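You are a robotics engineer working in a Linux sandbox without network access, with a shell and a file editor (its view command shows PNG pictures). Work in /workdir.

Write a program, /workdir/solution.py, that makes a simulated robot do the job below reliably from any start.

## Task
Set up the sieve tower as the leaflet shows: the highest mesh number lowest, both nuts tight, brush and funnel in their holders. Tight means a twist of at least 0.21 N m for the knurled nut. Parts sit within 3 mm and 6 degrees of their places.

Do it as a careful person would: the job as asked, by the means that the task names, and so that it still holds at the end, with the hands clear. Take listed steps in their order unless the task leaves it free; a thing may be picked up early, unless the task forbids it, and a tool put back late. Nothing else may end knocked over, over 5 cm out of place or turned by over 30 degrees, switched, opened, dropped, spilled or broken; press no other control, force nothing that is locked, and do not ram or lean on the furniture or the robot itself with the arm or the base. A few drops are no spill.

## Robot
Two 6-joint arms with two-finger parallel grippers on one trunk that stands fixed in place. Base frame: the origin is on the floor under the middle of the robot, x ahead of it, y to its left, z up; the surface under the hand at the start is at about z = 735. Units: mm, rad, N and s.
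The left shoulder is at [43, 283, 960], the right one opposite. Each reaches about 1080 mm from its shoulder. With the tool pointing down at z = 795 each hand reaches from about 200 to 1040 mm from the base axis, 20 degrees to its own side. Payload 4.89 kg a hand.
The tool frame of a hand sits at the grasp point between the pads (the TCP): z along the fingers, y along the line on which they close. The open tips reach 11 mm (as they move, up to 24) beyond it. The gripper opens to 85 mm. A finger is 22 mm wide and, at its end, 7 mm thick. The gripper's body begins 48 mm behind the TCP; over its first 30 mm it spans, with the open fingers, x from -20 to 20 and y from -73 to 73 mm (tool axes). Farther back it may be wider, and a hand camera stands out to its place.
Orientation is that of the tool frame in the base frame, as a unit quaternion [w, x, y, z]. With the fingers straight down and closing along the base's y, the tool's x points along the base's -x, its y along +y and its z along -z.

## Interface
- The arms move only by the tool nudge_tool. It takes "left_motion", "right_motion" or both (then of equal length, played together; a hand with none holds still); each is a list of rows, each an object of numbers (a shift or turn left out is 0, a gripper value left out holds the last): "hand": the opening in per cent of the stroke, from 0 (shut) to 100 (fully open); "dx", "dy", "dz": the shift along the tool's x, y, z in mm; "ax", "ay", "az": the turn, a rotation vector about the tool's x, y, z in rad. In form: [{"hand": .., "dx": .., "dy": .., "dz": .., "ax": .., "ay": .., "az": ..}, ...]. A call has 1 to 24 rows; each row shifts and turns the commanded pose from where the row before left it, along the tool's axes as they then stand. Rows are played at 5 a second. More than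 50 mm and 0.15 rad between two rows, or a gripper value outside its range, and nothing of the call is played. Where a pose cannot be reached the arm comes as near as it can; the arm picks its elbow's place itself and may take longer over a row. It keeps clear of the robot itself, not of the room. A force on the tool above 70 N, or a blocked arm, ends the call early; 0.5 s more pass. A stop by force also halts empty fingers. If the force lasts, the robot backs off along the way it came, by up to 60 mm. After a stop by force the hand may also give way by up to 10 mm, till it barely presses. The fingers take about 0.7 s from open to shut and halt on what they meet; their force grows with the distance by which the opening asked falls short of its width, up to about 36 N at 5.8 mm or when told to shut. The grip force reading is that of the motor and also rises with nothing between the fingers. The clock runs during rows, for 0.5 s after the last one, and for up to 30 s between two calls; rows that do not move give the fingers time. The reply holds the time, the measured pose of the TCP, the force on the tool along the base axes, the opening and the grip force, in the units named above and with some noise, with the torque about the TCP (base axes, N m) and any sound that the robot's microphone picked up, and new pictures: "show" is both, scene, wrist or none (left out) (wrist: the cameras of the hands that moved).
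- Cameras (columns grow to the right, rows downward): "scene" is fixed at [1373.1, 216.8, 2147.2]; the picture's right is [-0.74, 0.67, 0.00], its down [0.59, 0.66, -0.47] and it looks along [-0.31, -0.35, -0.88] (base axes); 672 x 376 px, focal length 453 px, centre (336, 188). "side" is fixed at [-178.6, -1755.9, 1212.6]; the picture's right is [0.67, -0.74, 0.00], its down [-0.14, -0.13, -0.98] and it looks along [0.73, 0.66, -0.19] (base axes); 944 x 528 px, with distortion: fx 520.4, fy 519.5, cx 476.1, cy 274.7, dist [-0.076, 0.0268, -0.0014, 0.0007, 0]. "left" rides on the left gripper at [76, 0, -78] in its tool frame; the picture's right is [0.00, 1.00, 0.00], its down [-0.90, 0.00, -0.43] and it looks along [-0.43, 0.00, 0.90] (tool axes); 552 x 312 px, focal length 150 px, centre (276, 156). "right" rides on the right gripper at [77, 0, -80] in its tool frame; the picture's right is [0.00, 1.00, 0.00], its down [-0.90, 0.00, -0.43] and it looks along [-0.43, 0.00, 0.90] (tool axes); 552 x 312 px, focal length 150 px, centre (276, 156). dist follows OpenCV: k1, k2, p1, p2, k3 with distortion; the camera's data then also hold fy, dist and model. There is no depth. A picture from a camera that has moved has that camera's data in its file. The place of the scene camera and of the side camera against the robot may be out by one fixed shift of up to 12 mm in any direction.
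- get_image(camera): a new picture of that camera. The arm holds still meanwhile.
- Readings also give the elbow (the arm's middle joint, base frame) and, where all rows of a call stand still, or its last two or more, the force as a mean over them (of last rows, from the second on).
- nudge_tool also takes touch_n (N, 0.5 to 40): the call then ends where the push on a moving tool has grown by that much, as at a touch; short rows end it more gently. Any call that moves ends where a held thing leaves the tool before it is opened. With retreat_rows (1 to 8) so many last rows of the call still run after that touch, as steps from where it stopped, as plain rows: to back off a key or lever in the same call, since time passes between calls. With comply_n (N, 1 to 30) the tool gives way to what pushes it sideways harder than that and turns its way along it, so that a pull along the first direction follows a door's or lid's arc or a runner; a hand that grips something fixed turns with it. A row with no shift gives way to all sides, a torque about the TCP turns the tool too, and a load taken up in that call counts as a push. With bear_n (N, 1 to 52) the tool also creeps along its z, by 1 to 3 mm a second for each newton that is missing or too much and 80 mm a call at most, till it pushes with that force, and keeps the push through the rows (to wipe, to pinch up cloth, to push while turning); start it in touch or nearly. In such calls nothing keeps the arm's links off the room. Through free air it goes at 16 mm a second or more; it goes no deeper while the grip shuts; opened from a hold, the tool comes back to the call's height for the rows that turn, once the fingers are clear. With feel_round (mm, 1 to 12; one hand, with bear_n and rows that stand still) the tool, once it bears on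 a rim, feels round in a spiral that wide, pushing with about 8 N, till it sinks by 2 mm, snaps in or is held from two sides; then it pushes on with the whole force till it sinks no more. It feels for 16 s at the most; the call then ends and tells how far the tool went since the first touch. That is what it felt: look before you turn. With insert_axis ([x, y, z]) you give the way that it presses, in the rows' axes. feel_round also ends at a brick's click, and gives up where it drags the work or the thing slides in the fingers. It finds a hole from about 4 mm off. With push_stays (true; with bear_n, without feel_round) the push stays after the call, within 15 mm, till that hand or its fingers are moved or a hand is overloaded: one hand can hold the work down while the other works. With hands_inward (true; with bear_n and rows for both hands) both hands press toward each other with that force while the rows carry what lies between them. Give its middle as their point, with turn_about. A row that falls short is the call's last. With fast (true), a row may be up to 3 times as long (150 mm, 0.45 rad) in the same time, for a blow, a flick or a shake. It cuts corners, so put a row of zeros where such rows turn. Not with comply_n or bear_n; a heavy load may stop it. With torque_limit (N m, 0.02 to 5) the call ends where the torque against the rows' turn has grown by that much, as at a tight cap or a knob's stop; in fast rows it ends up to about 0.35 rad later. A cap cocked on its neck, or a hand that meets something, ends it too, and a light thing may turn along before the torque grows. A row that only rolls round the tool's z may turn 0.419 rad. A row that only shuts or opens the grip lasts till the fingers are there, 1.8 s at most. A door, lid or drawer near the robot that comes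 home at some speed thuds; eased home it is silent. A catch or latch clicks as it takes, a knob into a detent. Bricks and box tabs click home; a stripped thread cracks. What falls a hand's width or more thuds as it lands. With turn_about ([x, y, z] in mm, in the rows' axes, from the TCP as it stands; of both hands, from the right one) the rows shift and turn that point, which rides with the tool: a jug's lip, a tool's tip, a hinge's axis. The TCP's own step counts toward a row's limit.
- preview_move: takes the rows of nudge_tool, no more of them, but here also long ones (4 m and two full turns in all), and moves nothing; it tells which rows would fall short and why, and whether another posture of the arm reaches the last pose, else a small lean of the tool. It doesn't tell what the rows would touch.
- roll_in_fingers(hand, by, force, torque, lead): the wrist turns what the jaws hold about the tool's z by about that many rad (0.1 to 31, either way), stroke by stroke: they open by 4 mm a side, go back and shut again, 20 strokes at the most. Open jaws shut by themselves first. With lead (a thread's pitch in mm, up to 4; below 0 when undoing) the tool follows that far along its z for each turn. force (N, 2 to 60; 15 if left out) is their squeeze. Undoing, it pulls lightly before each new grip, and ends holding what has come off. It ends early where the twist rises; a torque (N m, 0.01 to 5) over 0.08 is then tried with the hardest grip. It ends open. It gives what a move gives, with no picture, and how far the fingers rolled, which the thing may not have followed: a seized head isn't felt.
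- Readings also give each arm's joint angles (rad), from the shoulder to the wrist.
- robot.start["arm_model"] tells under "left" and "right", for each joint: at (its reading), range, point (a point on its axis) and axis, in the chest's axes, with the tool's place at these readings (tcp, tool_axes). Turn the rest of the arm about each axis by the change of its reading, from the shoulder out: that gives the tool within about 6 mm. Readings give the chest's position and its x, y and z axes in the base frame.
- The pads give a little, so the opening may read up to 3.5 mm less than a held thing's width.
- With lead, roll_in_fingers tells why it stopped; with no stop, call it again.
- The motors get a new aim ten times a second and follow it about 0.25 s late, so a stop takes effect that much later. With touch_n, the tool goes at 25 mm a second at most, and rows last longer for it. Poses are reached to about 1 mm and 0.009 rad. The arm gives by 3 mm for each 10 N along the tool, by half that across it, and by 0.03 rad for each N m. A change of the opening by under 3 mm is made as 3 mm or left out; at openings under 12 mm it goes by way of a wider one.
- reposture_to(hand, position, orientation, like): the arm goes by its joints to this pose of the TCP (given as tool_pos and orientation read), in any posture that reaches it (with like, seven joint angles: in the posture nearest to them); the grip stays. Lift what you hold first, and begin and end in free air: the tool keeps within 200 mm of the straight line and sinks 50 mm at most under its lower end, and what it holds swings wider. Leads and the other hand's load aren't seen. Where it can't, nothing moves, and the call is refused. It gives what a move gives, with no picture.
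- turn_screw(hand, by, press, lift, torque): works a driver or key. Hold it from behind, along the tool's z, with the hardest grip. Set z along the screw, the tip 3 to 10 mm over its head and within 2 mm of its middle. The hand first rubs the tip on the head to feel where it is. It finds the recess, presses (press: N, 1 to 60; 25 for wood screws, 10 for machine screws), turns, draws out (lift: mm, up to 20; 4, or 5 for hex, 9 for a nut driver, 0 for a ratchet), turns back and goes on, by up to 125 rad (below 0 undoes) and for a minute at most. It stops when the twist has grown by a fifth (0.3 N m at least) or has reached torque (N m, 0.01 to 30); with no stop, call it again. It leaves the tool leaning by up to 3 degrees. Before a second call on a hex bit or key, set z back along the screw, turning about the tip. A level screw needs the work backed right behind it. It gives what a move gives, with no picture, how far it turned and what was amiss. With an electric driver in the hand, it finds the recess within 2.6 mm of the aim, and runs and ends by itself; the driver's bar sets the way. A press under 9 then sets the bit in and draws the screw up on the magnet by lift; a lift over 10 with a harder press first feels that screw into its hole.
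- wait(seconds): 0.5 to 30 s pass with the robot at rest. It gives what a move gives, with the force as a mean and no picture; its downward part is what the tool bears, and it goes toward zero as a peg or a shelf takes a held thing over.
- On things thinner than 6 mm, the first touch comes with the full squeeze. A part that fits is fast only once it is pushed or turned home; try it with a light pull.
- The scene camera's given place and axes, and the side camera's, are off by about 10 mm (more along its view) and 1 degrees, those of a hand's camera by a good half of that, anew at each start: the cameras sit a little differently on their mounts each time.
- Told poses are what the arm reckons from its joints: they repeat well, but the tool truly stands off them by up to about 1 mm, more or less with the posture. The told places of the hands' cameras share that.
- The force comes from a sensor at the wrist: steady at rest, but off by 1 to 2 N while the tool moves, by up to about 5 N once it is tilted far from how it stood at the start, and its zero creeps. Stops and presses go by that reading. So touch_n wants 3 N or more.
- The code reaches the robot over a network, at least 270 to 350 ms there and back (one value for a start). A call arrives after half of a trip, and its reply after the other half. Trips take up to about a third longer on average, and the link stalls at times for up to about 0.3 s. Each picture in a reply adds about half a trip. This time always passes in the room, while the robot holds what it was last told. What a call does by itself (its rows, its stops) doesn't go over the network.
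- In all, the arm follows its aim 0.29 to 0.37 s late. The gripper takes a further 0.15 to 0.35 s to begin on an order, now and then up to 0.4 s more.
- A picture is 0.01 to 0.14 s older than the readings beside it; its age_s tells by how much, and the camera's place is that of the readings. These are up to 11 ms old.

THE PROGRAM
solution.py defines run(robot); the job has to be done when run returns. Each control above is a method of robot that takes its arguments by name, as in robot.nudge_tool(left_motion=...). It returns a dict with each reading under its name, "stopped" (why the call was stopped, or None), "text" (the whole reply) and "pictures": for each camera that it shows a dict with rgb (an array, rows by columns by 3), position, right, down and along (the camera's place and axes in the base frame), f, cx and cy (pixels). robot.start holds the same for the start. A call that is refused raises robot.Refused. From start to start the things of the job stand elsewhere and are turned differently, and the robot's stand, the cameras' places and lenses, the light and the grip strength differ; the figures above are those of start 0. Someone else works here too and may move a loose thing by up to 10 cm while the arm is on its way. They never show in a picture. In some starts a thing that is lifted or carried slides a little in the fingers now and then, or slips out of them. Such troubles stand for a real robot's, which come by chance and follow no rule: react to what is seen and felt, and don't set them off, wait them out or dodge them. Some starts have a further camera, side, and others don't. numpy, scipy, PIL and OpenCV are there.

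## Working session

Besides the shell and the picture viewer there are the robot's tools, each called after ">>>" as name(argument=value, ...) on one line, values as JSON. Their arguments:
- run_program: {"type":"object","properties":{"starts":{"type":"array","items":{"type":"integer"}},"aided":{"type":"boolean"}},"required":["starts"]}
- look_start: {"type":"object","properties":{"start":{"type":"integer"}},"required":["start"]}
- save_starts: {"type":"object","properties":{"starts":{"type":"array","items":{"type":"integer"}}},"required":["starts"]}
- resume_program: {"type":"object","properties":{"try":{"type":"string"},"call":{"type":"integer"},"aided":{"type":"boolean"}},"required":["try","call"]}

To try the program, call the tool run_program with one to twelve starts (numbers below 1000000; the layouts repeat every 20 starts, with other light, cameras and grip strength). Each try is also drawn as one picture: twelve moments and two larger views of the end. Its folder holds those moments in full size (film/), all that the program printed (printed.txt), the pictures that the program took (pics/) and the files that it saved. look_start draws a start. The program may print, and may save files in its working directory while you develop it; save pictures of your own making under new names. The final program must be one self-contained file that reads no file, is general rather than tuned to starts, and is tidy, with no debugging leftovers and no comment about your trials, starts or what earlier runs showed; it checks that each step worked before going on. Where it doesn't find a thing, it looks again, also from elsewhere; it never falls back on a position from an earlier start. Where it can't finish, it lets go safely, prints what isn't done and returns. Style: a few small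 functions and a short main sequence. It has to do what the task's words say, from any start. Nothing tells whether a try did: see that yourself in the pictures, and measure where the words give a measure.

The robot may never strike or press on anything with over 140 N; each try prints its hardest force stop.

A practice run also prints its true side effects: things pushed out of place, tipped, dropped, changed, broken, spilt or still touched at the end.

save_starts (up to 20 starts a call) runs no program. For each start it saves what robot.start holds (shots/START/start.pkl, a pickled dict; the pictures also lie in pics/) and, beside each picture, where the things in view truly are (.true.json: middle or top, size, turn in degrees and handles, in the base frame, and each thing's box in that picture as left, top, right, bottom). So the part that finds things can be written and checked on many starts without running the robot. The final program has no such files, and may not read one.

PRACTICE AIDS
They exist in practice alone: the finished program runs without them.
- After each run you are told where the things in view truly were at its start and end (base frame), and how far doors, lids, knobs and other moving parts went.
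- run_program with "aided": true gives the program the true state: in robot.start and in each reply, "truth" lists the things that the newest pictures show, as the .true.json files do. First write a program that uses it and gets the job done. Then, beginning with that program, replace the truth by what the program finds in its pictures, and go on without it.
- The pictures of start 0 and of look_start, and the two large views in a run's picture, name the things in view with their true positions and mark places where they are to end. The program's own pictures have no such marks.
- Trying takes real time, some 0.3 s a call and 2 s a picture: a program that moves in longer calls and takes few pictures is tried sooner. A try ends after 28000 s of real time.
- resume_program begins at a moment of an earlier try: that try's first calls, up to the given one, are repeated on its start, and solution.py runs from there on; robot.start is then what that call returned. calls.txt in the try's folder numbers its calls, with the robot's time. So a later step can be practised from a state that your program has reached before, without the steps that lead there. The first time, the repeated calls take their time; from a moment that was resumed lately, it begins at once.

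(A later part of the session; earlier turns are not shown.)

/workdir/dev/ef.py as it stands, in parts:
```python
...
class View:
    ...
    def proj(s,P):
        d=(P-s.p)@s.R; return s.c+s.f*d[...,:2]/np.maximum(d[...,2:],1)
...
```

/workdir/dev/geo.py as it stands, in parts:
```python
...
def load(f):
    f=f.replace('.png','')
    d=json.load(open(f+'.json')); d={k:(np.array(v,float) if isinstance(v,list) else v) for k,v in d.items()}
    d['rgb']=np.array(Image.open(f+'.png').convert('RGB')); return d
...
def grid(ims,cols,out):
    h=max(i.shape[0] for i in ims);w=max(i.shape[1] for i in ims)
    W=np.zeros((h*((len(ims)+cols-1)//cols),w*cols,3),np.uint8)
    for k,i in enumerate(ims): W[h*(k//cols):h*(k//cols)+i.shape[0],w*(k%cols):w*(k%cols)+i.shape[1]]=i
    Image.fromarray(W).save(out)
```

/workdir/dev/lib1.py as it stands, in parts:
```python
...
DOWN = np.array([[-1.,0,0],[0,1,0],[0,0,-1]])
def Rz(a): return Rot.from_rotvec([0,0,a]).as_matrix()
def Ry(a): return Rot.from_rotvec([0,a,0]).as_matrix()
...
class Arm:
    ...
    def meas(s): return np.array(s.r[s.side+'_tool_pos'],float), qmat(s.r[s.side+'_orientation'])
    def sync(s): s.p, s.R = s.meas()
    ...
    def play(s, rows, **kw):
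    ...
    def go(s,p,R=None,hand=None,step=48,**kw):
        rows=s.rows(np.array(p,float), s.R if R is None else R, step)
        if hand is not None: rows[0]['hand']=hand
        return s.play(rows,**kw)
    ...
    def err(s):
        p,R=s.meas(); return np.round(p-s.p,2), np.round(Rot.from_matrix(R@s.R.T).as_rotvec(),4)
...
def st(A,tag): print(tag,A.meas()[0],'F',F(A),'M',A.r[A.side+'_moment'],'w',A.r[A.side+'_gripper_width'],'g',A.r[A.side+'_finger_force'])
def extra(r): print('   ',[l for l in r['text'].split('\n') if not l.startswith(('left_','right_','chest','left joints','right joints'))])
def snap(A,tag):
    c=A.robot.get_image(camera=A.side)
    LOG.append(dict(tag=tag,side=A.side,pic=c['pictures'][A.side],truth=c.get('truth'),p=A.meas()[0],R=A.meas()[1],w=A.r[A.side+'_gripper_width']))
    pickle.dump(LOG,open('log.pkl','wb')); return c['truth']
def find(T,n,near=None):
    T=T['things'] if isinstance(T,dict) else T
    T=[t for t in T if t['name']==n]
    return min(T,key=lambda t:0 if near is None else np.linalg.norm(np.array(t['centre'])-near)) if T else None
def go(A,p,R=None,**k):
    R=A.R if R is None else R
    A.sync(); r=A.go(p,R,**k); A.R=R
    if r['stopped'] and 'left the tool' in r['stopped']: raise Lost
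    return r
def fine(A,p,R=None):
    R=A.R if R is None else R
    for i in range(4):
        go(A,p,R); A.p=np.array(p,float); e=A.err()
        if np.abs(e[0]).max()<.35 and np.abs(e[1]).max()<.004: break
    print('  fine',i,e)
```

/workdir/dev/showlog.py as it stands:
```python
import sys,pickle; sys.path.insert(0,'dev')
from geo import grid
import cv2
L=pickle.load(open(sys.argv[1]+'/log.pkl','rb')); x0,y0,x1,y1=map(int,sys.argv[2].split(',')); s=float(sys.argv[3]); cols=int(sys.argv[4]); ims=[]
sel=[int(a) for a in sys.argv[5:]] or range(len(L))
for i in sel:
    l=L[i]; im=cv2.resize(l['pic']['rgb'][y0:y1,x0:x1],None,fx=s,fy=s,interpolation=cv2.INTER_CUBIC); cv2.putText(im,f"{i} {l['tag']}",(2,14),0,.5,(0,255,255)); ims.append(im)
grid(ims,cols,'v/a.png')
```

View /workdir/v/a.png

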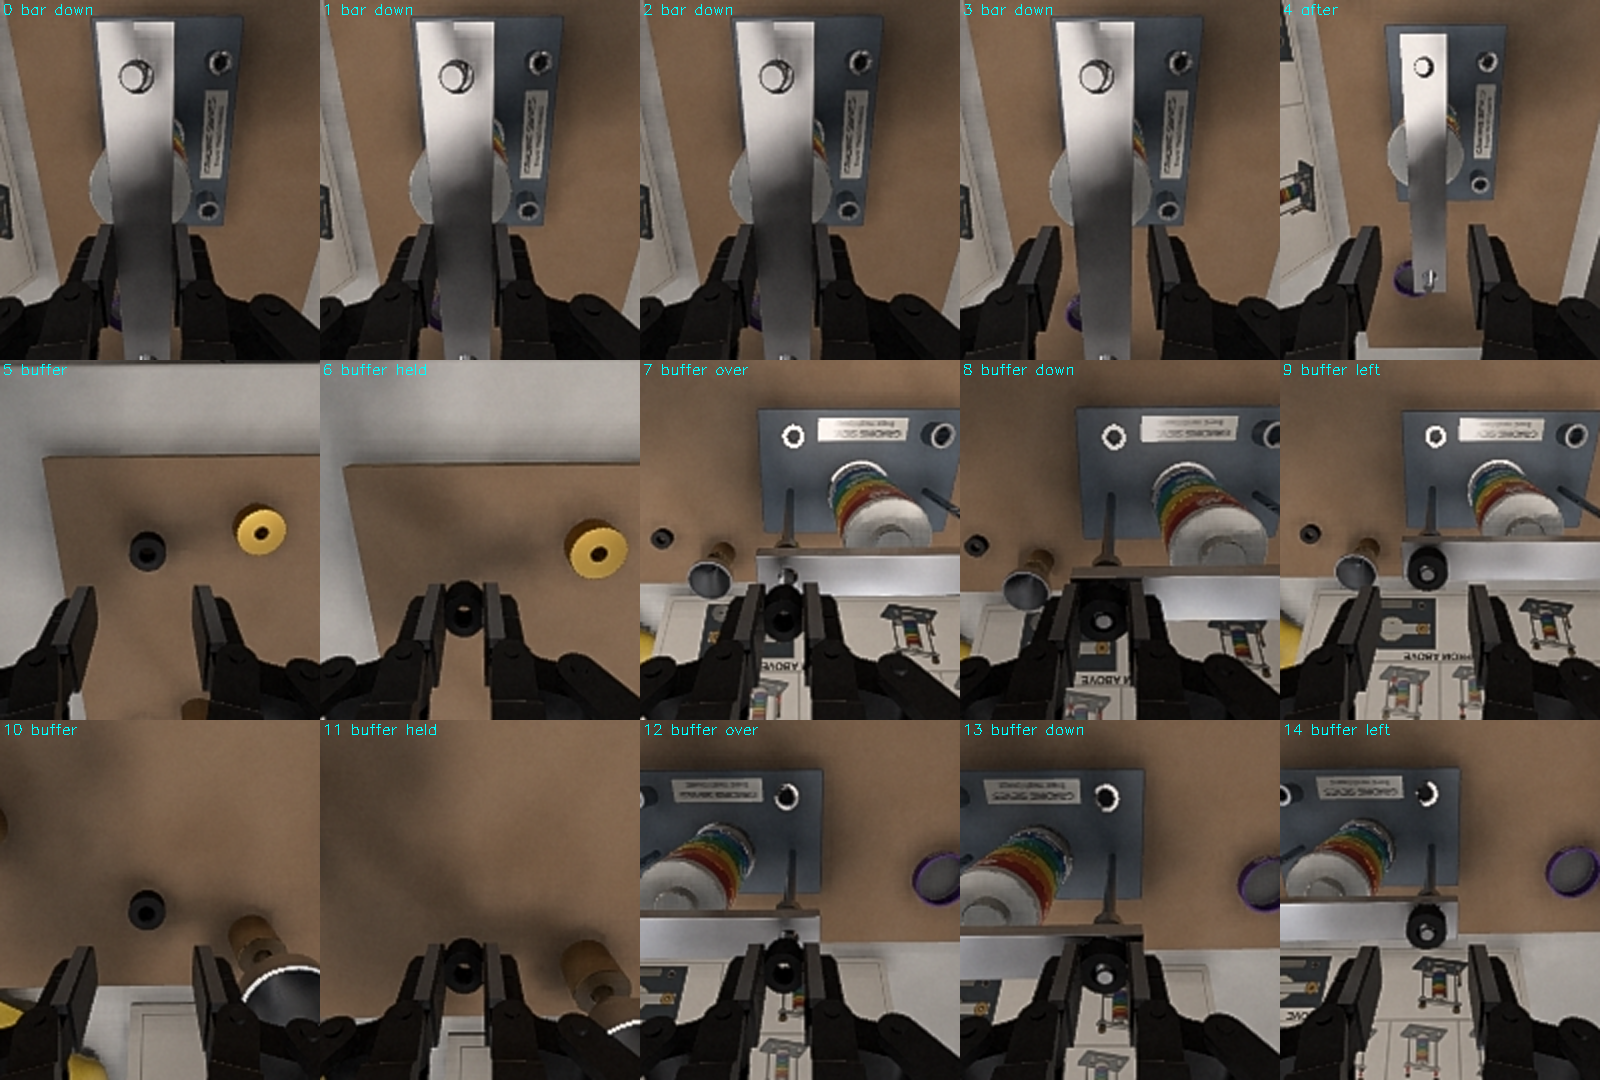

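```bash
cd /workdir; tail -3 runs/011_start4/calls.txt; cat > dev/e12.py <<'EOF'
def run(robot):
    robot.start.update(robot.wait(seconds=.5))
    R=Arm(robot,'right'); B=np.array([526,47.6,0])
    go(R,B+[-100,-70,1000],DOWN,hand=100)
    for p,a in(((-70,-70,900),-.9),((-50,-70,880),-1.2),((-60,0,880),-1.2)):
        go(R,B+[-130,p[1],p[2]],Ry(a)@DOWN); go(R,B+p); snap(R,'side'); print(R.err())
EOF
cat dev/lib1.py dev/e12.py > solution.py; cat dev/leaf.py; ls v
```

```text
265 520.0 s nudge_tool
266 521.1 s nudge_tool
267 521.5 s get_image
import sys; sys.path.insert(0,'dev')
from geo import *
import cv2,glob
def rect(f,O,yaw,s=3):
    c=load(f); u=np.array([np.sin(yaw),-np.cos(yaw),0]);n=np.array([np.cos(yaw),np.sin(yaw),0]);v=n*np.sin(.53)+np.array([0,0,np.cos(.53)])
    a,b=np.meshgrid(np.arange(-220,220,1/s),np.arange(300,-10,-1/s))
    uv=proj(c,O+a[...,None]*u+b[...,None]*v).astype(np.float32)
    return cv2.remap(c['rgb'],uv[...,0]-.5,uv[...,1]-.5,cv2.INTER_LANCZOS4)
if __name__=='__main__':
    fs=sorted(glob.glob('runs/004_start0/pics/*right.png'))[1:]
    for i,f in enumerate(fs): Image.fromarray(rect(f,np.array([891,86,743.]),-.073,4)).save(f'v/leaf{i}.png')
a.png
b.png
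leaf0.png
leaf1.png
leaf10.png
leaf11.png
leaf2.png
leaf3.png
leaf4.png
leaf5.png
leaf6.png
leaf7.png
leaf8.png
leaf9.png
m_l.png
m_r.png
```

```bash
cd /workdir; cat > dev/e12.py <<'EOF'
def run(robot):
    robot.start.update(robot.wait(seconds=.5))
    R=Arm(robot,'right'); B=np.array([526,47.6,0])
    go(R,B+[-100,-70,1020],DOWN,hand=100)
    go(R,B+[-100,-70,1020],Ry(-1.2)@DOWN)
    for p in((-10,-70,985),(10,-70,985),(10,0,985),(10,70,985)):
        go(R,B+p); snap(R,'side'); print(R.err())
EOF
cat dev/lib1.py dev/e12.py > solution.py
```

```text
(no output)
```

>>> resume_program(try="runs/011_start4", call=267, aided=true)

```text
start 4: the program ran to its end; ended at 535 s after 11 calls; force stops 2, the hardest at 139 N; side effects: none; picture: runs/012_start4/film.png
truly, at the start (base frame, mm): catch pan middle [399.0, 215.0, 759.0], turned -78.0 degrees; purple sieve middle [476.0, 300.0, 757.0], turned -76.0 degrees; blue sieve middle [580.0, 349.0, 757.0], turned -17.0 degrees; teal sieve middle [380.0, 300.0, 757.0], turned -85.0 degrees; green sieve middle [476.0, 392.0, 757.0], turned -76.0 degrees; yellow sieve middle [386.0, 379.0, 757.0], turned 5.0 degrees; orange sieve middle [572.0, 208.0, 757.0], turned -85.0 degrees; red sieve middle [372.0, 120.0, 757.0], turned -80.0 degrees; sieve lid middle [326.0, -53.0, 758.0], turned -67.0 degrees; clamp bar middle [456.0, -145.0, 752.0], turned -162.0 degrees; rubber buffer middle [379.0, -295.0, 753.0], turned 13.0 degrees; rubber buffer middle [582.0, -168.0, 753.0], turned 59.0 degrees; sieve brush middle [530.0, -257.0, 795.0], turned -90.0 degrees; powder funnel middle [603.0, -102.0, 780.0], turned -90.0 degrees; knurled nut middle [557.0, -302.0, 753.0], turned 133.0 degrees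; knurled nut middle [365.0, -230.0, 753.0], turned 0.0 degrees
truly, at the end (base frame, mm): catch pan middle [526.0, 47.0, 776.0], turned -56.0 degrees; purple sieve middle [558.0, 279.0, 757.0], turned -74.0 degrees; blue sieve middle [527.0, 47.0, 794.0], turned -6.0 degrees; teal sieve middle [528.0, 47.0, 809.0], turned -80.0 degrees; green sieve middle [528.0, 46.0, 824.0], turned -67.0 degrees; yellow sieve middle [529.0, 46.0, 838.0], turned 5.0 degrees; orange sieve middle [529.0, 46.0, 853.0], turned -85.0 degrees; red sieve middle [529.0, 46.0, 868.0], turned -80.0 degrees; sieve lid middle [529.0, 45.0, 885.0], turned -68.0 degrees; clamp bar middle [526.0, 49.0, 932.0], turned -90.0 degrees; rubber buffer middle [527.0, -22.0, 943.0], turned 23.0 degrees; rubber buffer middle [582.0, -168.0, 753.0], turned 59.0 degrees; sieve brush middle [530.0, -257.0, 795.0], turned -90.0 degrees; powder funnel middle [603.0, -102.0, 780.0], turned -90.0 degrees; knurled nut middle [557.0, -302.0, 753.0], turned 133.0 degrees; knurled nut middle [365.0, -230.0, 753.0], turned 0.0 degrees
(array([0.5, 0.8, 0.2]), array([-0.0011,  0.0018,  0.0017]))
(array([-0.2, -0.5,  0.1]), array([ 0.0017, -0.001 ,  0.0011]))
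(array([-0.4,  0.1, -0.2]), array([ 0.0011, -0.001 , -0.0017]))
(array([-0.1, -0.5, -0.3]), array([ 0.0011, -0.001 , -0.0017]))
```

```bash
cd /workdir; python - <<'EOF'
import sys; sys.path.insert(0,'dev')
from ef import *
from geo import grid
L=pickle.load(open('runs/012_start4/log.pkl','rb')); ims=[]
for l in L[:2]+L[3:]:
    v=View(l['pic']); im=cv2.resize(v.rgb,None,fx=5,fy=5,interpolation=cv2.INTER_CUBIC)
    for z in range(890,961,10):
        u=(v.proj(np.array([526,l['p'][1]+18,z]))+.5)*5; cv2.circle(im,(int(u[0]),int(u[1])),2,(0,255,0),-1)
    ims.append(im[60*5:240*5,220*5:330*5][::-1,::-1])
grid(ims,3,'v/a.png')
EOF
```

```text
(no output)
```

View /workdir/v/a.png

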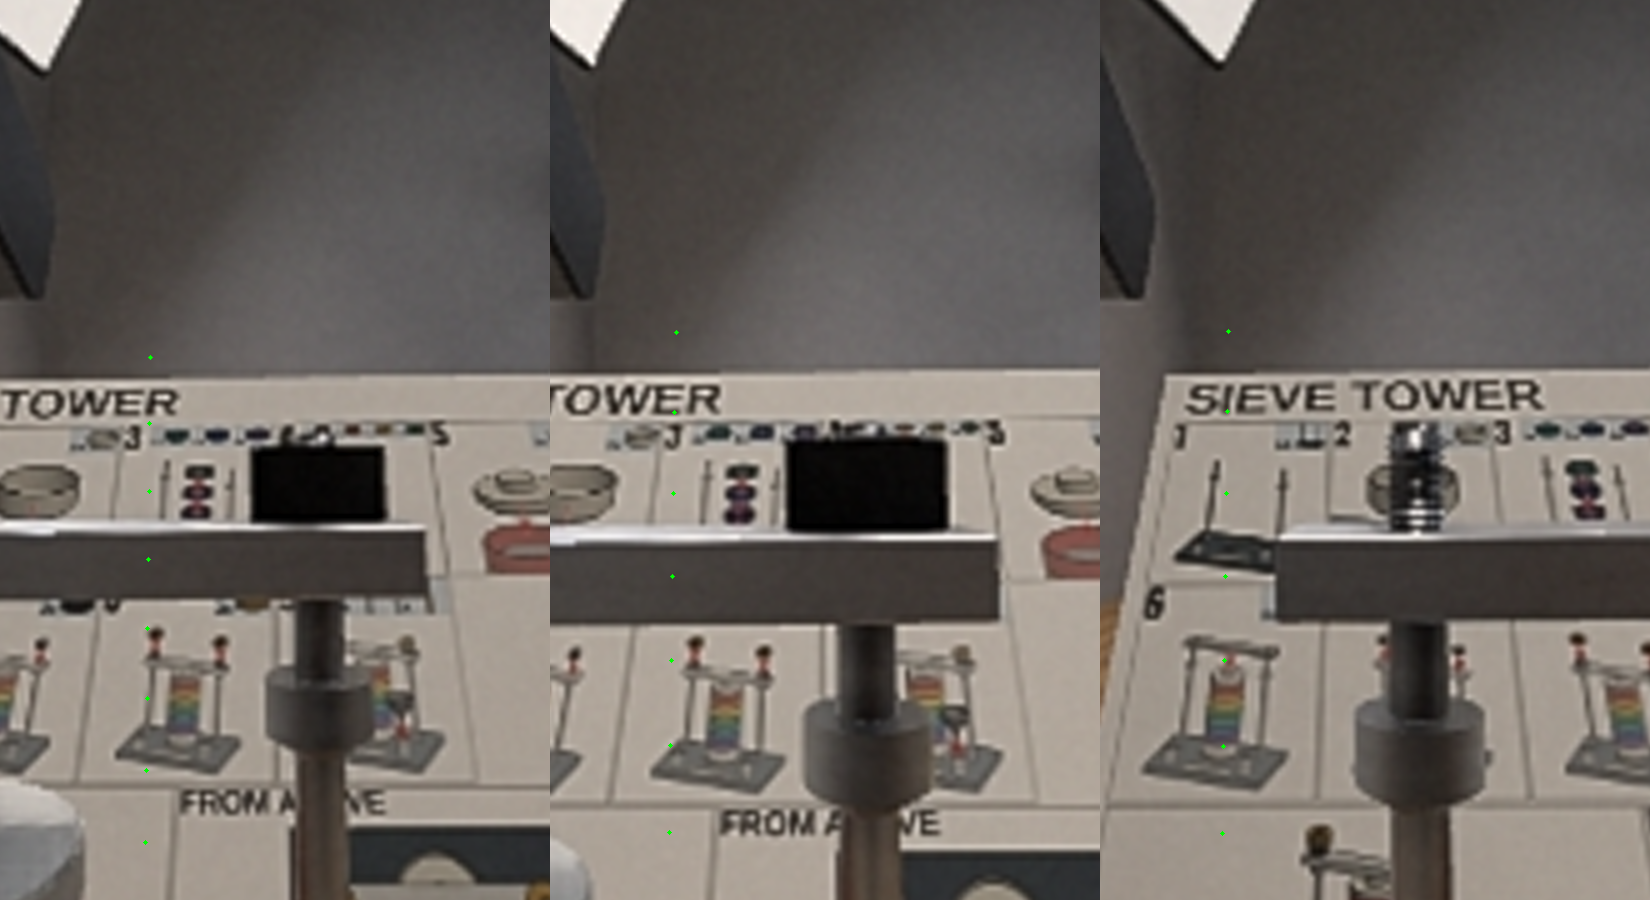

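```bash
cd /workdir; cat > dev/e13.py <<'EOF'
def run(robot):
    robot.start.update(robot.wait(seconds=.5))
    R=Arm(robot,'right'); B=np.array([526,47.6,0]); Rt=Rz(np.pi/2)@DOWN; R.R=Rt
    st(R,'start')
    r=R.play([{},{}],bear_n=10,feel_round=3); extra(r); st(R,'feel'); print(find(snap(R,'bar down'),'clamp bar'))
    p=R.meas()[0]; go(R,[p[0],p[1],932],step=2,touch_n=8); st(R,'down'); print(find(snap(R,'bar down'),'clamp bar'))
    R.play([{'hand':45},{}]); st(R,'open'); print(find(snap(R,'bar down'),'clamp bar'))
    go(R,B+[0,0,1020]); T=snap(R,'after'); print(find(T,'clamp bar'))
    for k,(name,xy,sy,yaw,h) in enumerate((('rubber buffer',(379,-295),-1,0,15),('rubber buffer',(582,-168),1,1.3,15),('knurled nut',(365,-230),-1,1.,0),('knurled nut',(557,-302),1,1.57,0))):
        Q=Rz(yaw)@DOWN
        go(R,[*xy,1000],Q); go(R,[*xy,880],Q,hand=50); t=find(snap(R,name),name,[*xy,753]); print(t)
        c=np.array(t['centre'][:2]+[773.]); go(R,c,step=10,touch_n=5); fine(R,c); R.play([{'hand':h}]); st(R,'grip')
        go(R,c+[0,0,30]); print(find(snap(R,'held'),name,c))
        go(R,c+[0,0,230]); P=B+[0,70*sy,0]; go(R,P+[0,0,1000],DOWN); fine(R,P+[0,0,982]); print(P,find(snap(R,'over'),name,P+[0,0,970]))
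        for i in range(1+(k<2)):
            r=go(R,P+[0,0,948],step=2,touch_n=4); st(R,'down')
            if not r['stopped']: break
        print(find(snap(R,'down'),name,P+[0,0,930]))
        if k>=2:
            for j in range(3):
                R.r=robot.roll_in_fingers(hand='right',by=25,force=15,torque=.27,lead=1.25); extra(R.r); st(R,'rolled'); print(find(snap(R,'rolled'),name,P+[0,0,930]))
                if R.r['stopped']: break
        R.play([{'hand':50},{}]); R.sync(); go(R,R.p+[0,0,30]); go(R,P+[0,0,1000],DOWN);print(find(snap(R,'left'),name,P+[0,0,930]))
EOF
cat dev/lib1.py dev/e13.py > solution.py
```

```text
(no output)
```

>>> resume_program(try="runs/010_start4", call=208, aided=true)

```text
start 4: the program ran to its end; ended at 945 s after 118 calls; force stops 0; side effects: none; picture: runs/013_start4/film.png
truly, at the start (base frame, mm): catch pan middle [399.0, 215.0, 759.0], turned -78.0 degrees; purple sieve middle [476.0, 300.0, 757.0], turned -76.0 degrees; blue sieve middle [580.0, 349.0, 757.0], turned -17.0 degrees; teal sieve middle [380.0, 300.0, 757.0], turned -85.0 degrees; green sieve middle [476.0, 392.0, 757.0], turned -76.0 degrees; yellow sieve middle [386.0, 379.0, 757.0], turned 5.0 degrees; orange sieve middle [572.0, 208.0, 757.0], turned -85.0 degrees; red sieve middle [372.0, 120.0, 757.0], turned -80.0 degrees; sieve lid middle [326.0, -53.0, 758.0], turned -67.0 degrees; clamp bar middle [456.0, -145.0, 752.0], turned -162.0 degrees; rubber buffer middle [379.0, -295.0, 753.0], turned 13.0 degrees; rubber buffer middle [582.0, -168.0, 753.0], turned 59.0 degrees; sieve brush middle [530.0, -257.0, 795.0], turned -90.0 degrees; powder funnel middle [603.0, -102.0, 780.0], turned -90.0 degrees; knurled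 nut middle [557.0, -302.0, 753.0], turned 133.0 degrees; knurled nut middle [365.0, -230.0, 753.0], turned 0.0 degrees
truly, at the end (base frame, mm): catch pan middle [526.0, 47.0, 776.0], turned -56.0 degrees; purple sieve middle [558.0, 279.0, 757.0], turned -74.0 degrees; blue sieve middle [527.0, 47.0, 794.0], turned -6.0 degrees; teal sieve middle [527.0, 46.0, 809.0], turned -80.0 degrees; green sieve middle [528.0, 46.0, 824.0], turned -67.0 degrees; yellow sieve middle [529.0, 46.0, 838.0], turned 5.0 degrees; orange sieve middle [529.0, 46.0, 853.0], turned -85.0 degrees; red sieve middle [529.0, 45.0, 868.0], turned -80.0 degrees; sieve lid middle [529.0, 45.0, 885.0], turned -68.0 degrees; clamp bar middle [527.0, 48.0, 918.0], turned -90.0 degrees; rubber buffer middle [526.0, -22.0, 929.0], turned 21.0 degrees; rubber buffer middle [526.0, 117.0, 929.0], turned -22.0 degrees; sieve brush middle [530.0, -257.0, 795.0], turned -90.0 degrees; powder funnel middle [603.0, -102.0, 780.0], turned -90.0 degrees; knurled nut middle [526.0, 118.0, 942.0], turned -76.0 degrees; knurled nut middle [526.0, -22.0, 942.0], turned -77.0 degrees
 to the torque asked for']
rolled [526.6 -22.  963.2] F [-0.1, -0.2, -0.6] M [0.04, -0.03, -0.02] w 39.1 g 0.0
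{'name': 'knurled nut', 'centre': [526.0, -22.0, 942.0], 'size': [28.0, 28.0, 13.0], 'yaw': -77.0, 'tilt': 0, 'foot_top_z': [935.0, 948.0]}
{'name': 'knurled nut', 'centre': [526.0, -22.0, 942.0], 'size': [28.0, 28.0, 13.0], 'yaw': -77.0, 'tilt': 0, 'foot_top_z': [935.0, 948.0]}
{'name': 'knurled nut', 'centre': [557.0, -302.0, 753.0], 'size': [28.0, 28.0, 13.0], 'yaw': 133.0, 'tilt': 0, 'foot_top_z': [747.0, 760.0]}
  fine 3 (array([-0.3, -0.2,  0.1]), array([-0.    , -0.0028, -0.0063]))
grip [ 556.6 -302.1  773. ] F [-0.2, -0.7, 0.0] M [0.1, 0.02, -0.01] w 28.1 g 35.4
{'name': 'knurled nut', 'centre': [556.0, -302.0, 783.0], 'size': [28.0, 28.0, 13.0], 'yaw': 133.0, 'tilt': 0, 'foot_top_z': [776.0, 790.0]}
  fine 3 (array([-0.1,  0. , -0.1]), array([-0.004, -0.002,  0.006]))
[526.  117.6   0. ] {'name': 'knurled nut', 'centre': [525.0, 117.0, 962.0], 'size': [28.0, 28.0, 13.0], 'yaw': 44.0, 'tilt': 0, 'foot_top_z': [956.0, 969.0]}
STOP stopped in row 7 (right hand): the force on the tool changed by as much as was asked; the commanded pose now lies on the row's line, as far along as the tool got
down [526.  117.4 972.7] F [0.1, -0.5, -1.1] M [0.17, -0.11, -0.01] w 28.1 g 34.8
{'name': 'knurled nut', 'centre': [526.0, 117.0, 953.0], 'size': [28.0, 28.0, 13.0], 'yaw': 44.0, 'tilt': 0, 'foot_top_z': [947.0, 960.0]}
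    ['clock: 829.2', 'fingers rolled: 17.628', 'strokes: 7']
rolled [526.9 118.  970.3] F [-0.3, -0.2, -0.6] M [0.03, -0.05, -0.02] w 42.1 g 0.0
{'name': 'knurled nut', 'centre': [526.0, 118.0, 946.0], 'size': [28.0, 28.0, 13.0], 'yaw': 113.0, 'tilt': 0, 'foot_top_z': [940.0, 953.0]}
    ['clock: 891.9', 'fingers rolled: 15.708', 'strokes: 6']
rolled [526.9 118.1 967.8] F [-0.1, 0.0, -1.0] M [0.0, -0.04, 0.0] w 42.1 g 0.1
{'name': 'knurled nut', 'centre': [526.0, 118.0, 943.0], 'size': [28.0, 28.0, 13.0], 'yaw': -67.0, 'tilt': 0, 'foot_top_z': [936.0, 949.0]}
    ['clock: 939.4', 'fingers rolled: 6.318', 'strokes: 5', 'stopped: the twist at the wrist rose to the torque asked for']
rolled [527.  118.  967.4] F [-0.2, -0.2, -0.7] M [0.06, -0.03, -0.01] w 42.1 g 0.2
{'name': 'knurled nut', 'centre': [526.0, 118.0, 942.0], 'size': [28.0, 28.0, 13.0], 'yaw': -76.0, 'tilt': 0, 'foot_top_z': [935.0, 948.0]}
{'name': 'knurled nut', 'centre': [526.0, 118.0, 942.0], 'size': [28.0, 28.0, 13.0], 'yaw': -76.0, 'tilt': 0, 'foot_top_z': [935.0, 948.0]}
```

```bash
cd /workdir; cat runs/013_start4/printed.txt | sed "s/'size': \[[^]]*\], //; s/; the commanded pose now.*//; s/the force on the tool changed by as much as was asked/touch/" | cut -c1-600
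```

```text
start [526.1  48.4 953.2] F [-0.3, -0.1, -0.5] M [0.03, -0.03, -0.01] w 23.9 g 34.6
STOP stopped in row 2 (right hand): it sank and bears again, or is held from two sides; the commanded pose is now the measured one
    ['clock: 444.9', 'the right tool went since the first touch: [0.9, -0.9, -13.7]', 'stopped in row 2 (right hand): it sank and bears again, or is held from two sides; the commanded pose is now the measured one']
feel [527.1  47.6 939.4] F [-0.7, 0.1, 0.7] M [-0.06, -0.06, -0.02] w 23.9 g 35.1
{'name': 'clamp bar', 'centre': [527.0, 48.0, 918.0], 'yaw': -90.0, 'tilt': 0, 'foot_top_z': [913.0, 923.0]}
STOP stopped in row 4 (right hand): touch
down [527.   47.6 939.4] F [-0.7, 0.2, 0.2] M [0.03, -0.14, 0.0] w 23.9 g 35.3
{'name': 'clamp bar', 'centre': [527.0, 48.0, 918.0], 'yaw': -90.0, 'tilt': 0, 'foot_top_z': [913.0, 923.0]}
open [527.1  47.6 939.4] F [-0.4, -0.1, -0.5] M [0.02, -0.07, 0.01] w 38.4 g 0.0
{'name': 'clamp bar', 'centre': [527.0, 48.0, 918.0], 'yaw': -90.0, 'tilt': 0, 'foot_top_z': [913.0, 923.0]}
{'name': 'clamp bar', 'centre': [527.0, 48.0, 918.0], 'yaw': -90.0, 'tilt': 0, 'foot_top_z': [913.0, 923.0]}
{'name': 'rubber buffer', 'centre': [379.0, -295.0, 753.0], 'yaw': 13.0, 'tilt': 0, 'foot_top_z': [747.0, 759.0]}
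  fine 3 (array([-0.2,  0.2,  0.1]), array([ 0.   , -0.004, -0.002]))
grip [ 378.6 -294.8  773.1] F [0.2, 0.1, -0.8] M [-0.01, 0.03, -0.01] w 17.9 g 19.0
{'name': 'rubber buffer', 'centre': [380.0, -295.0, 783.0], 'yaw': 22.0, 'tilt': 1, 'foot_top_z': [776.0, 789.0]}
  fine 3 (array([-0.5, -0.4,  0.1]), array([ 0.002, -0.004,  0.008]))
[526.  -22.4   0. ] {'name': 'rubber buffer', 'centre': [527.0, -23.0, 962.0], 'yaw': 22.0, 'tilt': 1, 'foot_top_z': [956.0, 968.0]}
STOP stopped in row 7 (right hand): touch
down [525.9 -22.2 974.8] F [-0.1, 1.0, -0.8] M [0.02, 0.02, -0.02] w 17.9 g 19.4
down [525.5 -22.3 949.2] F [-0.4, 0.3, 0.1] M [0.04, -0.03, -0.02] w 20.5 g 34.2
{'name': 'rubber buffer', 'centre': [526.0, -23.0, 929.0], 'yaw': 22.0, 'tilt': 1, 'foot_top_z': [923.0, 936.0]}
{'name': 'rubber buffer', 'centre': [526.0, -23.0, 929.0], 'yaw': 22.0, 'tilt': 0, 'foot_top_z': [923.0, 935.0]}
{'name': 'rubber buffer', 'centre': [582.0, -168.0, 753.0], 'yaw': 59.0, 'tilt': 0, 'foot_top_z': [747.0, 759.0]}
  fine 3 (array([ 0.4, -0.5,  0.1]), array([ 0.006 ,  0.002 , -0.0002]))
grip [ 582.4 -168.3  773.2] F [-0.3, -0.2, -0.4] M [0.03, -0.05, -0.04] w 17.7 g 19.7
{'name': 'rubber buffer', 'centre': [581.0, -168.0, 783.0], 'yaw': 52.0, 'tilt': 2, 'foot_top_z': [776.0, 789.0]}
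  fine 2 (array([-0.1,  0.2, -0.3]), array([-0.002, -0.002,  0.   ]))
[526.  117.6   0. ] {'name': 'rubber buffer', 'centre': [525.0, 118.0, 962.0], 'yaw': -22.0, 'tilt': 2, 'foot_top_z': [955.0, 968.0]}
STOP stopped in row 17 (right hand): touch
down [526.  117.9 949.4] F [0.2, -0.4, 0.2] M [0.1, -0.01, 0.0] w 20.5 g 35.1
down [526.1 117.7 949.3] F [2.8, 1.9, 1.2] M [0.06, -0.01, -0.02] w 20.5 g 35.0
{'name': 'rubber buffer', 'centre': [526.0, 118.0, 929.0], 'yaw': -22.0, 'tilt': 1, 'foot_top_z': [923.0, 936.0]}
{'name': 'rubber buffer', 'centre': [526.0, 118.0, 929.0], 'yaw': -22.0, 'tilt': 0, 'foot_top_z': [923.0, 935.0]}
{'name': 'knurled nut', 'centre': [365.0, -230.0, 753.0], 'yaw': 0.0, 'tilt': 0, 'foot_top_z': [747.0, 760.0]}
  fine 3 (array([-0.1,  0. , -0.4]), array([ 0.0029, -0.0053, -0.0074]))
grip [ 365.  -230.1  772.6] F [-1.8, -0.7, 4.5] M [0.08, 0.08, 0.0] w 27.1 g 35.2
{'name': 'knurled nut', 'centre': [364.0, -229.0, 784.0], 'yaw': -9.0, 'tilt': 1, 'foot_top_z': [778.0, 791.0]}
  fine 3 (array([-0.5, -1. ,  0.1]), array([ 0.004, -0.006, -0.006]))
[526.  -22.4   0. ] {'name': 'knurled nut', 'centre': [526.0, -23.0, 963.0], 'yaw': -67.0, 'tilt': 0, 'foot_top_z': [957.0, 970.0]}
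STOP stopped in row 9 (right hand): touch
down [525.8 -22.1 968.1] F [0.0, -0.1, -0.5] M [0.11, 0.01, -0.01] w 26.0 g 35.3
{'name': 'knurled nut', 'centre': [526.0, -22.0, 949.0], 'yaw': -67.0, 'tilt': 0, 'foot_top_z': [943.0, 956.0]}
    ['clock: 627.4', 'fingers rolled: 17.802', 'strokes: 7']
rolled [526.5 -21.8 965.8] F [-0.8, -0.6, -0.3] M [0.11, -0.13, 0.01] w 39.1 g 0.1
{'name': 'knurled nut', 'centre': [526.0, -22.0, 946.0], 'yaw': -7.0, 'tilt': 0, 'foot_top_z': [939.0, 952.0]}
    ['clock: 690.3', 'fingers rolled: 15.708', 'strokes: 6']
rolled [526.4 -22.2 963.7] F [-0.1, 0.1, -0.8] M [-0.01, -0.02, -0.02] w 39.1 g 0.0
{'name': 'knurled nut', 'centre': [526.0, -22.0, 943.0], 'yaw': 173.0, 'tilt': 0, 'foot_top_z': [936.0, 949.0]}
    ['clock: 727.0', 'fingers rolled: 4.241', 'strokes: 4', 'stopped: the twist at the wrist rose to the torque asked for']
rolled [526.6 -22.  963.2] F [-0.1, -0.2, -0.6] M [0.04, -0.03, -0.02] w 39.1 g 0.0
{'name': 'knurled nut', 'centre': [526.0, -22.0, 942.0], 'yaw': -77.0, 'tilt': 0, 'foot_top_z': [935.0, 948.0]}
{'name': 'knurled nut', 'centre': [526.0, -22.0, 942.0], 'yaw': -77.0, 'tilt': 0, 'foot_top_z': [935.0, 948.0]}
{'name': 'knurled nut', 'centre': [557.0, -302.0, 753.0], 'yaw': 133.0, 'tilt': 0, 'foot_top_z': [747.0, 760.0]}
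  fine 3 (array([-0.3, -0.2,  0.1]), array([-0.    , -0.0028, -0.0063]))
grip [ 556.6 -302.1  773. ] F [-0.2, -0.7, 0.0] M [0.1, 0.02, -0.01] w 28.1 g 35.4
{'name': 'knurled nut', 'centre': [556.0, -302.0, 783.0], 'yaw': 133.0, 'tilt': 0, 'foot_top_z': [776.0, 790.0]}
  fine 3 (array([-0.1,  0. , -0.1]), array([-0.004, -0.002,  0.006]))
[526.  117.6   0. ] {'name': 'knurled nut', 'centre': [525.0, 117.0, 962.0], 'yaw': 44.0, 'tilt': 0, 'foot_top_z': [956.0, 969.0]}
STOP stopped in row 7 (right hand): touch
down [526.  117.4 972.7] F [0.1, -0.5, -1.1] M [0.17, -0.11, -0.01] w 28.1 g 34.8
{'name': 'knurled nut', 'centre': [526.0, 117.0, 953.0], 'yaw': 44.0, 'tilt': 0, 'foot_top_z': [947.0, 960.0]}
    ['clock: 829.2', 'fingers rolled: 17.628', 'strokes: 7']
rolled [526.9 118.  970.3] F [-0.3, -0.2, -0.6] M [0.03, -0.05, -0.02] w 42.1 g 0.0
{'name': 'knurled nut', 'centre': [526.0, 118.0, 946.0], 'yaw': 113.0, 'tilt': 0, 'foot_top_z': [940.0, 953.0]}
    ['clock: 891.9', 'fingers rolled: 15.708', 'strokes: 6']
rolled [526.9 118.1 967.8] F [-0.1, 0.0, -1.0] M [0.0, -0.04, 0.0] w 42.1 g 0.1
{'name': 'knurled nut', 'centre': [526.0, 118.0, 943.0], 'yaw': -67.0, 'tilt': 0, 'foot_top_z': [936.0, 949.0]}
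    ['clock: 939.4', 'fingers rolled: 6.318', 'strokes: 5', 'stopped: the twist at the wrist rose to the torque asked for']
rolled [527.  118.  967.4] F [-0.2, -0.2, -0.7] M [0.06, -0.03, -0.01] w 42.1 g 0.2
{'name': 'knurled nut', 'centre': [526.0, 118.0, 942.0], 'yaw': -76.0, 'tilt': 0, 'foot_top_z': [935.0, 948.0]}
{'name': 'knurled nut', 'centre': [526.0, 118.0, 942.0], 'yaw': -76.0, 'tilt': 0, 'foot_top_z': [935.0, 948.0]}
```

```bash
cd /workdir
tail -1 runs/013_start4/calls.txt; cat > dev/e14.py <<'EOF'
def run(robot):
    robot.start.update(robot.wait(seconds=.5))
    R=Arm(robot,'right'); B=np.array([526,47.6,0])
    go(R,B+[-100,-70,1020],DOWN,hand=100)
    Q=Ry(-.5)@DOWN
    go(R,[603,-102,1000],Q); go(R,[603,-102,860]); snap(R,'funnel'); go(R,[603,-102,815],hand=75,step=10,touch_n=4); snap(R,'funnel')
    R.play([{'hand':0}]); st(R,'grip'); print(find(snap(R,'funnel'),'powder funnel'))
    go(R,[603,-102,870],step=10);st(R,'up');  print(find(snap(R,'funnel'),'powder funnel'))
    H=B+[-56,-66,0]
    go(R,[H[0],-102,870],step=20);go(R,H+[0,0,870],step=20); fine(R,H+[0,0,866]); print(H,find(snap(R,'funnel'),'powder funnel'))
    for i in range(2): go(R,H+[0,0,825],step=2,touch_n=4); st(R,'down'); print(find(snap(R,'funnel'),'powder funnel'))
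    R.play([{'hand':70},{}]); R.sync(); go(R,R.p+[-20,0,40],step=10);print(find(snap(R,'funnel'),'powder funnel'))
    go(R,[430,-257,900]);go(R,[480,-257,830],hand=50); snap(R,'brush'); go(R,[530,-257,797],step=10,touch_n=4); snap(R,'brush')
    R.play([{'hand':0}]); st(R,'grip'); print(find(snap(R,'brush'),'sieve brush'))
    go(R,[530,-257,860],step=10);st(R,'up');  print(find(snap(R,'brush'),'sieve brush'))
    H=B+[-56,66,0]
    go(R,[380,-257,880],step=20);go(R,[380,H[1],880],step=20);go(R,H+[0,0,860],step=20); fine(R,H+[0,0,848]); print(H,find(snap(R,'brush'),'sieve brush'))
    for i in range(2): go(R,H+[0,0,808],step=2,touch_n=4); st(R,'down'); print(find(snap(R,'brush'),'sieve brush'))
    R.play([{'hand':50},{}]); R.sync(); go(R,R.p+[-50,0,40],step=10);print(find(snap(R,'brush'),'sieve brush'))
EOF
cat dev/lib1.py dev/e14.py > solution.py
```

```text
326 944.7 s get_image
```

>>> resume_program(try="runs/013_start4", call=326, aided=true)

```text
start 4: the program ran to its end; ended at 1019 s after 47 calls; force stops 0; side effects: none; picture: runs/014_start4/film.png
truly, at the start (base frame, mm): catch pan middle [399.0, 215.0, 759.0], turned -78.0 degrees; purple sieve middle [476.0, 300.0, 757.0], turned -76.0 degrees; blue sieve middle [580.0, 349.0, 757.0], turned -17.0 degrees; teal sieve middle [380.0, 300.0, 757.0], turned -85.0 degrees; green sieve middle [476.0, 392.0, 757.0], turned -76.0 degrees; yellow sieve middle [386.0, 379.0, 757.0], turned 5.0 degrees; orange sieve middle [572.0, 208.0, 757.0], turned -85.0 degrees; red sieve middle [372.0, 120.0, 757.0], turned -80.0 degrees; sieve lid middle [326.0, -53.0, 758.0], turned -67.0 degrees; clamp bar middle [456.0, -145.0, 752.0], turned -162.0 degrees; rubber buffer middle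 [379.0, -295.0, 753.0], turned 13.0 degrees; rubber buffer middle [582.0, -168.0, 753.0], turned 59.0 degrees; sieve brush middle [530.0, -257.0, 795.0], turned -90.0 degrees; powder funnel middle [603.0, -102.0, 780.0], turned -90.0 degrees; knurled nut middle [557.0, -302.0, 753.0], turned 133.0 degrees; knurled nut middle [365.0, -230.0, 753.0], turned 0.0 degrees
truly, at the end (base frame, mm): catch pan middle [525.0, 48.0, 778.0], turned -60.0 degrees; purple sieve middle [558.0, 279.0, 757.0], turned -74.0 degrees; blue sieve middle [527.0, 48.0, 795.0], turned -11.0 degrees; teal sieve middle [529.0, 49.0, 810.0], turned -84.0 degrees; green sieve middle [531.0, 49.0, 825.0], turned -69.0 degrees; yellow sieve middle [533.0, 50.0, 839.0], turned 4.0 degrees; orange sieve middle [534.0, 50.0, 854.0], turned -86.0 degrees; red sieve middle [536.0, 51.0, 869.0], turned -79.0 degrees; sieve lid middle [538.0, 51.0, 885.0], turned -65.0 degrees; clamp bar middle [527.0, 48.0, 918.0], turned -90.0 degrees; rubber buffer middle [526.0, -22.0, 929.0], turned 21.0 degrees; rubber buffer middle [526.0, 117.0, 929.0], turned -22.0 degrees; sieve brush middle [471.0, 114.0, 811.0], turned -89.0 degrees; powder funnel middle [470.0, -18.0, 796.0], turned -90.0 degrees; knurled nut middle [526.0, 118.0, 942.0], turned -76.0 degrees; knurled nut middle [526.0, -22.0, 942.0], turned -77.0 degrees
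 in row 20 (right hand): the force on the tool changed by as much as was asked; the commanded pose now lies on the row's line, as far along as the tool got
down [470.9 -17.3 831. ] F [0.8, -0.6, -0.3] M [0.05, 0.06, 0.02] w 43.7 g 34.5
{'name': 'powder funnel', 'centre': [470.0, -18.0, 796.0], 'size': [44.0, 42.0, 66.0], 'yaw': -91.0, 'tilt': 1, 'foot_top_z': [763.0, 829.0]}
STOP stopped in row 3 (right hand): the force on the tool changed by as much as was asked; the commanded pose now lies on the row's line, as far along as the tool got
down [470.1 -17.8 831.1] F [1.3, -0.9, -0.3] M [0.1, 0.18, 0.04] w 43.7 g 34.2
{'name': 'powder funnel', 'centre': [470.0, -18.0, 796.0], 'size': [44.0, 42.0, 66.0], 'yaw': -90.0, 'tilt': 0, 'foot_top_z': [763.0, 829.0]}
{'name': 'powder funnel', 'centre': [470.0, -18.0, 796.0], 'size': [44.0, 42.0, 66.0], 'yaw': -90.0, 'tilt': 0, 'foot_top_z': [763.0, 829.0]}
grip [ 529.7 -257.4  797.2] F [1.0, -0.2, -0.5] M [0.01, 0.06, -0.02] w 12.0 g 35.0
{'name': 'sieve brush', 'centre': [530.0, -257.0, 795.0], 'size': [16.0, 16.0, 96.0], 'yaw': -90.0, 'tilt': 0, 'foot_top_z': [747.0, 843.0]}
up [ 529.8 -256.4  860.1] F [0.7, -0.4, -1.1] M [0.03, 0.0, 0.01] w 12.0 g 35.3
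{'name': 'sieve brush', 'centre': [530.0, -256.0, 857.0], 'size': [16.0, 16.0, 96.0], 'yaw': -90.0, 'tilt': 0, 'foot_top_z': [809.0, 905.0]}
  fine 1 (array([-0.3, -0.3,  0. ]), array([ 0.0005,  0.0005, -0.0019]))
[470.  113.6   0. ] {'name': 'sieve brush', 'centre': [471.0, 113.0, 846.0], 'size': [16.0, 16.0, 96.0], 'yaw': -90.0, 'tilt': 0, 'foot_top_z': [798.0, 894.0]}
STOP stopped in row 19 (right hand): the force on the tool changed by as much as was asked; the commanded pose now lies on the row's line, as far along as the tool got
down [470.  114.3 816.1] F [0.8, -0.6, 0.5] M [0.08, 0.03, 0.03] w 12.0 g 34.9
{'name': 'sieve brush', 'centre': [471.0, 114.0, 814.0], 'size': [16.0, 16.0, 96.0], 'yaw': -89.0, 'tilt': 1, 'foot_top_z': [766.0, 862.0]}
STOP stopped in row 3 (right hand): the force on the tool changed by as much as was asked; the commanded pose now lies on the row's line, as far along as the tool got
down [470.2 114.2 816. ] F [1.2, -0.3, 0.4] M [0.04, 0.05, 0.02] w 12.0 g 34.8
{'name': 'sieve brush', 'centre': [471.0, 114.0, 814.0], 'size': [16.0, 16.0, 96.0], 'yaw': -89.0, 'tilt': 0, 'foot_top_z': [766.0, 862.0]}
{'name': 'sieve brush', 'centre': [471.0, 114.0, 811.0], 'size': [16.0, 16.0, 96.0], 'yaw': -89.0, 'tilt': 0, 'foot_top_z': [763.0, 859.0]}
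```

```bash
cd /workdir; cat > dev/pr.sh <<'EOF'
#!/bin/bash
sed "s/'size': \[[^]]*\], //; s/; the commanded pose now.*//; s/the force on the tool changed by as much as was asked/touch/" $1/printed.txt | cut -c1-${2:-400}
EOF
chmod +x dev/pr.sh; dev/pr.sh runs/014_start4; python dev/showlog.py runs/014_start4 196,60,356,260 2 5
```

```text
grip [ 603.7 -101.9  815.2] F [0.9, -0.5, -0.1] M [0.05, 0.12, 0.02] w 43.7 g 34.4
{'name': 'powder funnel', 'centre': [603.0, -102.0, 780.0], 'yaw': -90.0, 'tilt': 0, 'foot_top_z': [747.0, 813.0]}
up [ 602.7 -102.1  870. ] F [0.8, -0.6, -1.5] M [0.06, 0.02, 0.01] w 43.7 g 34.6
{'name': 'powder funnel', 'centre': [602.0, -102.0, 835.0], 'yaw': -90.0, 'tilt': 0, 'foot_top_z': [802.0, 868.0]}
  fine 3 (array([ 0.5,  0.4, -0.6]), array([0.0034, 0.0052, 0.0029]))
[470.  -18.4   0. ] {'name': 'powder funnel', 'centre': [470.0, -18.0, 830.0], 'yaw': -90.0, 'tilt': 0, 'foot_top_z': [797.0, 863.0]}
STOP stopped in row 20 (right hand): touch
down [470.9 -17.3 831. ] F [0.8, -0.6, -0.3] M [0.05, 0.06, 0.02] w 43.7 g 34.5
{'name': 'powder funnel', 'centre': [470.0, -18.0, 796.0], 'yaw': -91.0, 'tilt': 1, 'foot_top_z': [763.0, 829.0]}
STOP stopped in row 3 (right hand): touch
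down [470.1 -17.8 831.1] F [1.3, -0.9, -0.3] M [0.1, 0.18, 0.04] w 43.7 g 34.2
{'name': 'powder funnel', 'centre': [470.0, -18.0, 796.0], 'yaw': -90.0, 'tilt': 0, 'foot_top_z': [763.0, 829.0]}
{'name': 'powder funnel', 'centre': [470.0, -18.0, 796.0], 'yaw': -90.0, 'tilt': 0, 'foot_top_z': [763.0, 829.0]}
grip [ 529.7 -257.4  797.2] F [1.0, -0.2, -0.5] M [0.01, 0.06, -0.02] w 12.0 g 35.0
{'name': 'sieve brush', 'centre': [530.0, -257.0, 795.0], 'yaw': -90.0, 'tilt': 0, 'foot_top_z': [747.0, 843.0]}
up [ 529.8 -256.4  860.1] F [0.7, -0.4, -1.1] M [0.03, 0.0, 0.01] w 12.0 g 35.3
{'name': 'sieve brush', 'centre': [530.0, -256.0, 857.0], 'yaw': -90.0, 'tilt': 0, 'foot_top_z': [809.0, 905.0]}
  fine 1 (array([-0.3, -0.3,  0. ]), array([ 0.0005,  0.0005, -0.0019]))
[470.  113.6   0. ] {'name': 'sieve brush', 'centre': [471.0, 113.0, 846.0], 'yaw': -90.0, 'tilt': 0, 'foot_top_z': [798.0, 894.0]}
STOP stopped in row 19 (right hand): touch
down [470.  114.3 816.1] F [0.8, -0.6, 0.5] M [0.08, 0.03, 0.03] w 12.0 g 34.9
{'name': 'sieve brush', 'centre': [471.0, 114.0, 814.0], 'yaw': -89.0, 'tilt': 1, 'foot_top_z': [766.0, 862.0]}
STOP stopped in row 3 (right hand): touch
down [470.2 114.2 816. ] F [1.2, -0.3, 0.4] M [0.04, 0.05, 0.02] w 12.0 g 34.8
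{'name': 'sieve brush', 'centre': [471.0, 114.0, 814.0], 'yaw': -89.0, 'tilt': 0, 'foot_top_z': [766.0, 862.0]}
{'name': 'sieve brush', 'centre': [471.0, 114.0, 811.0], 'yaw': -89.0, 'tilt': 0, 'foot_top_z': [763.0, 859.0]}
```

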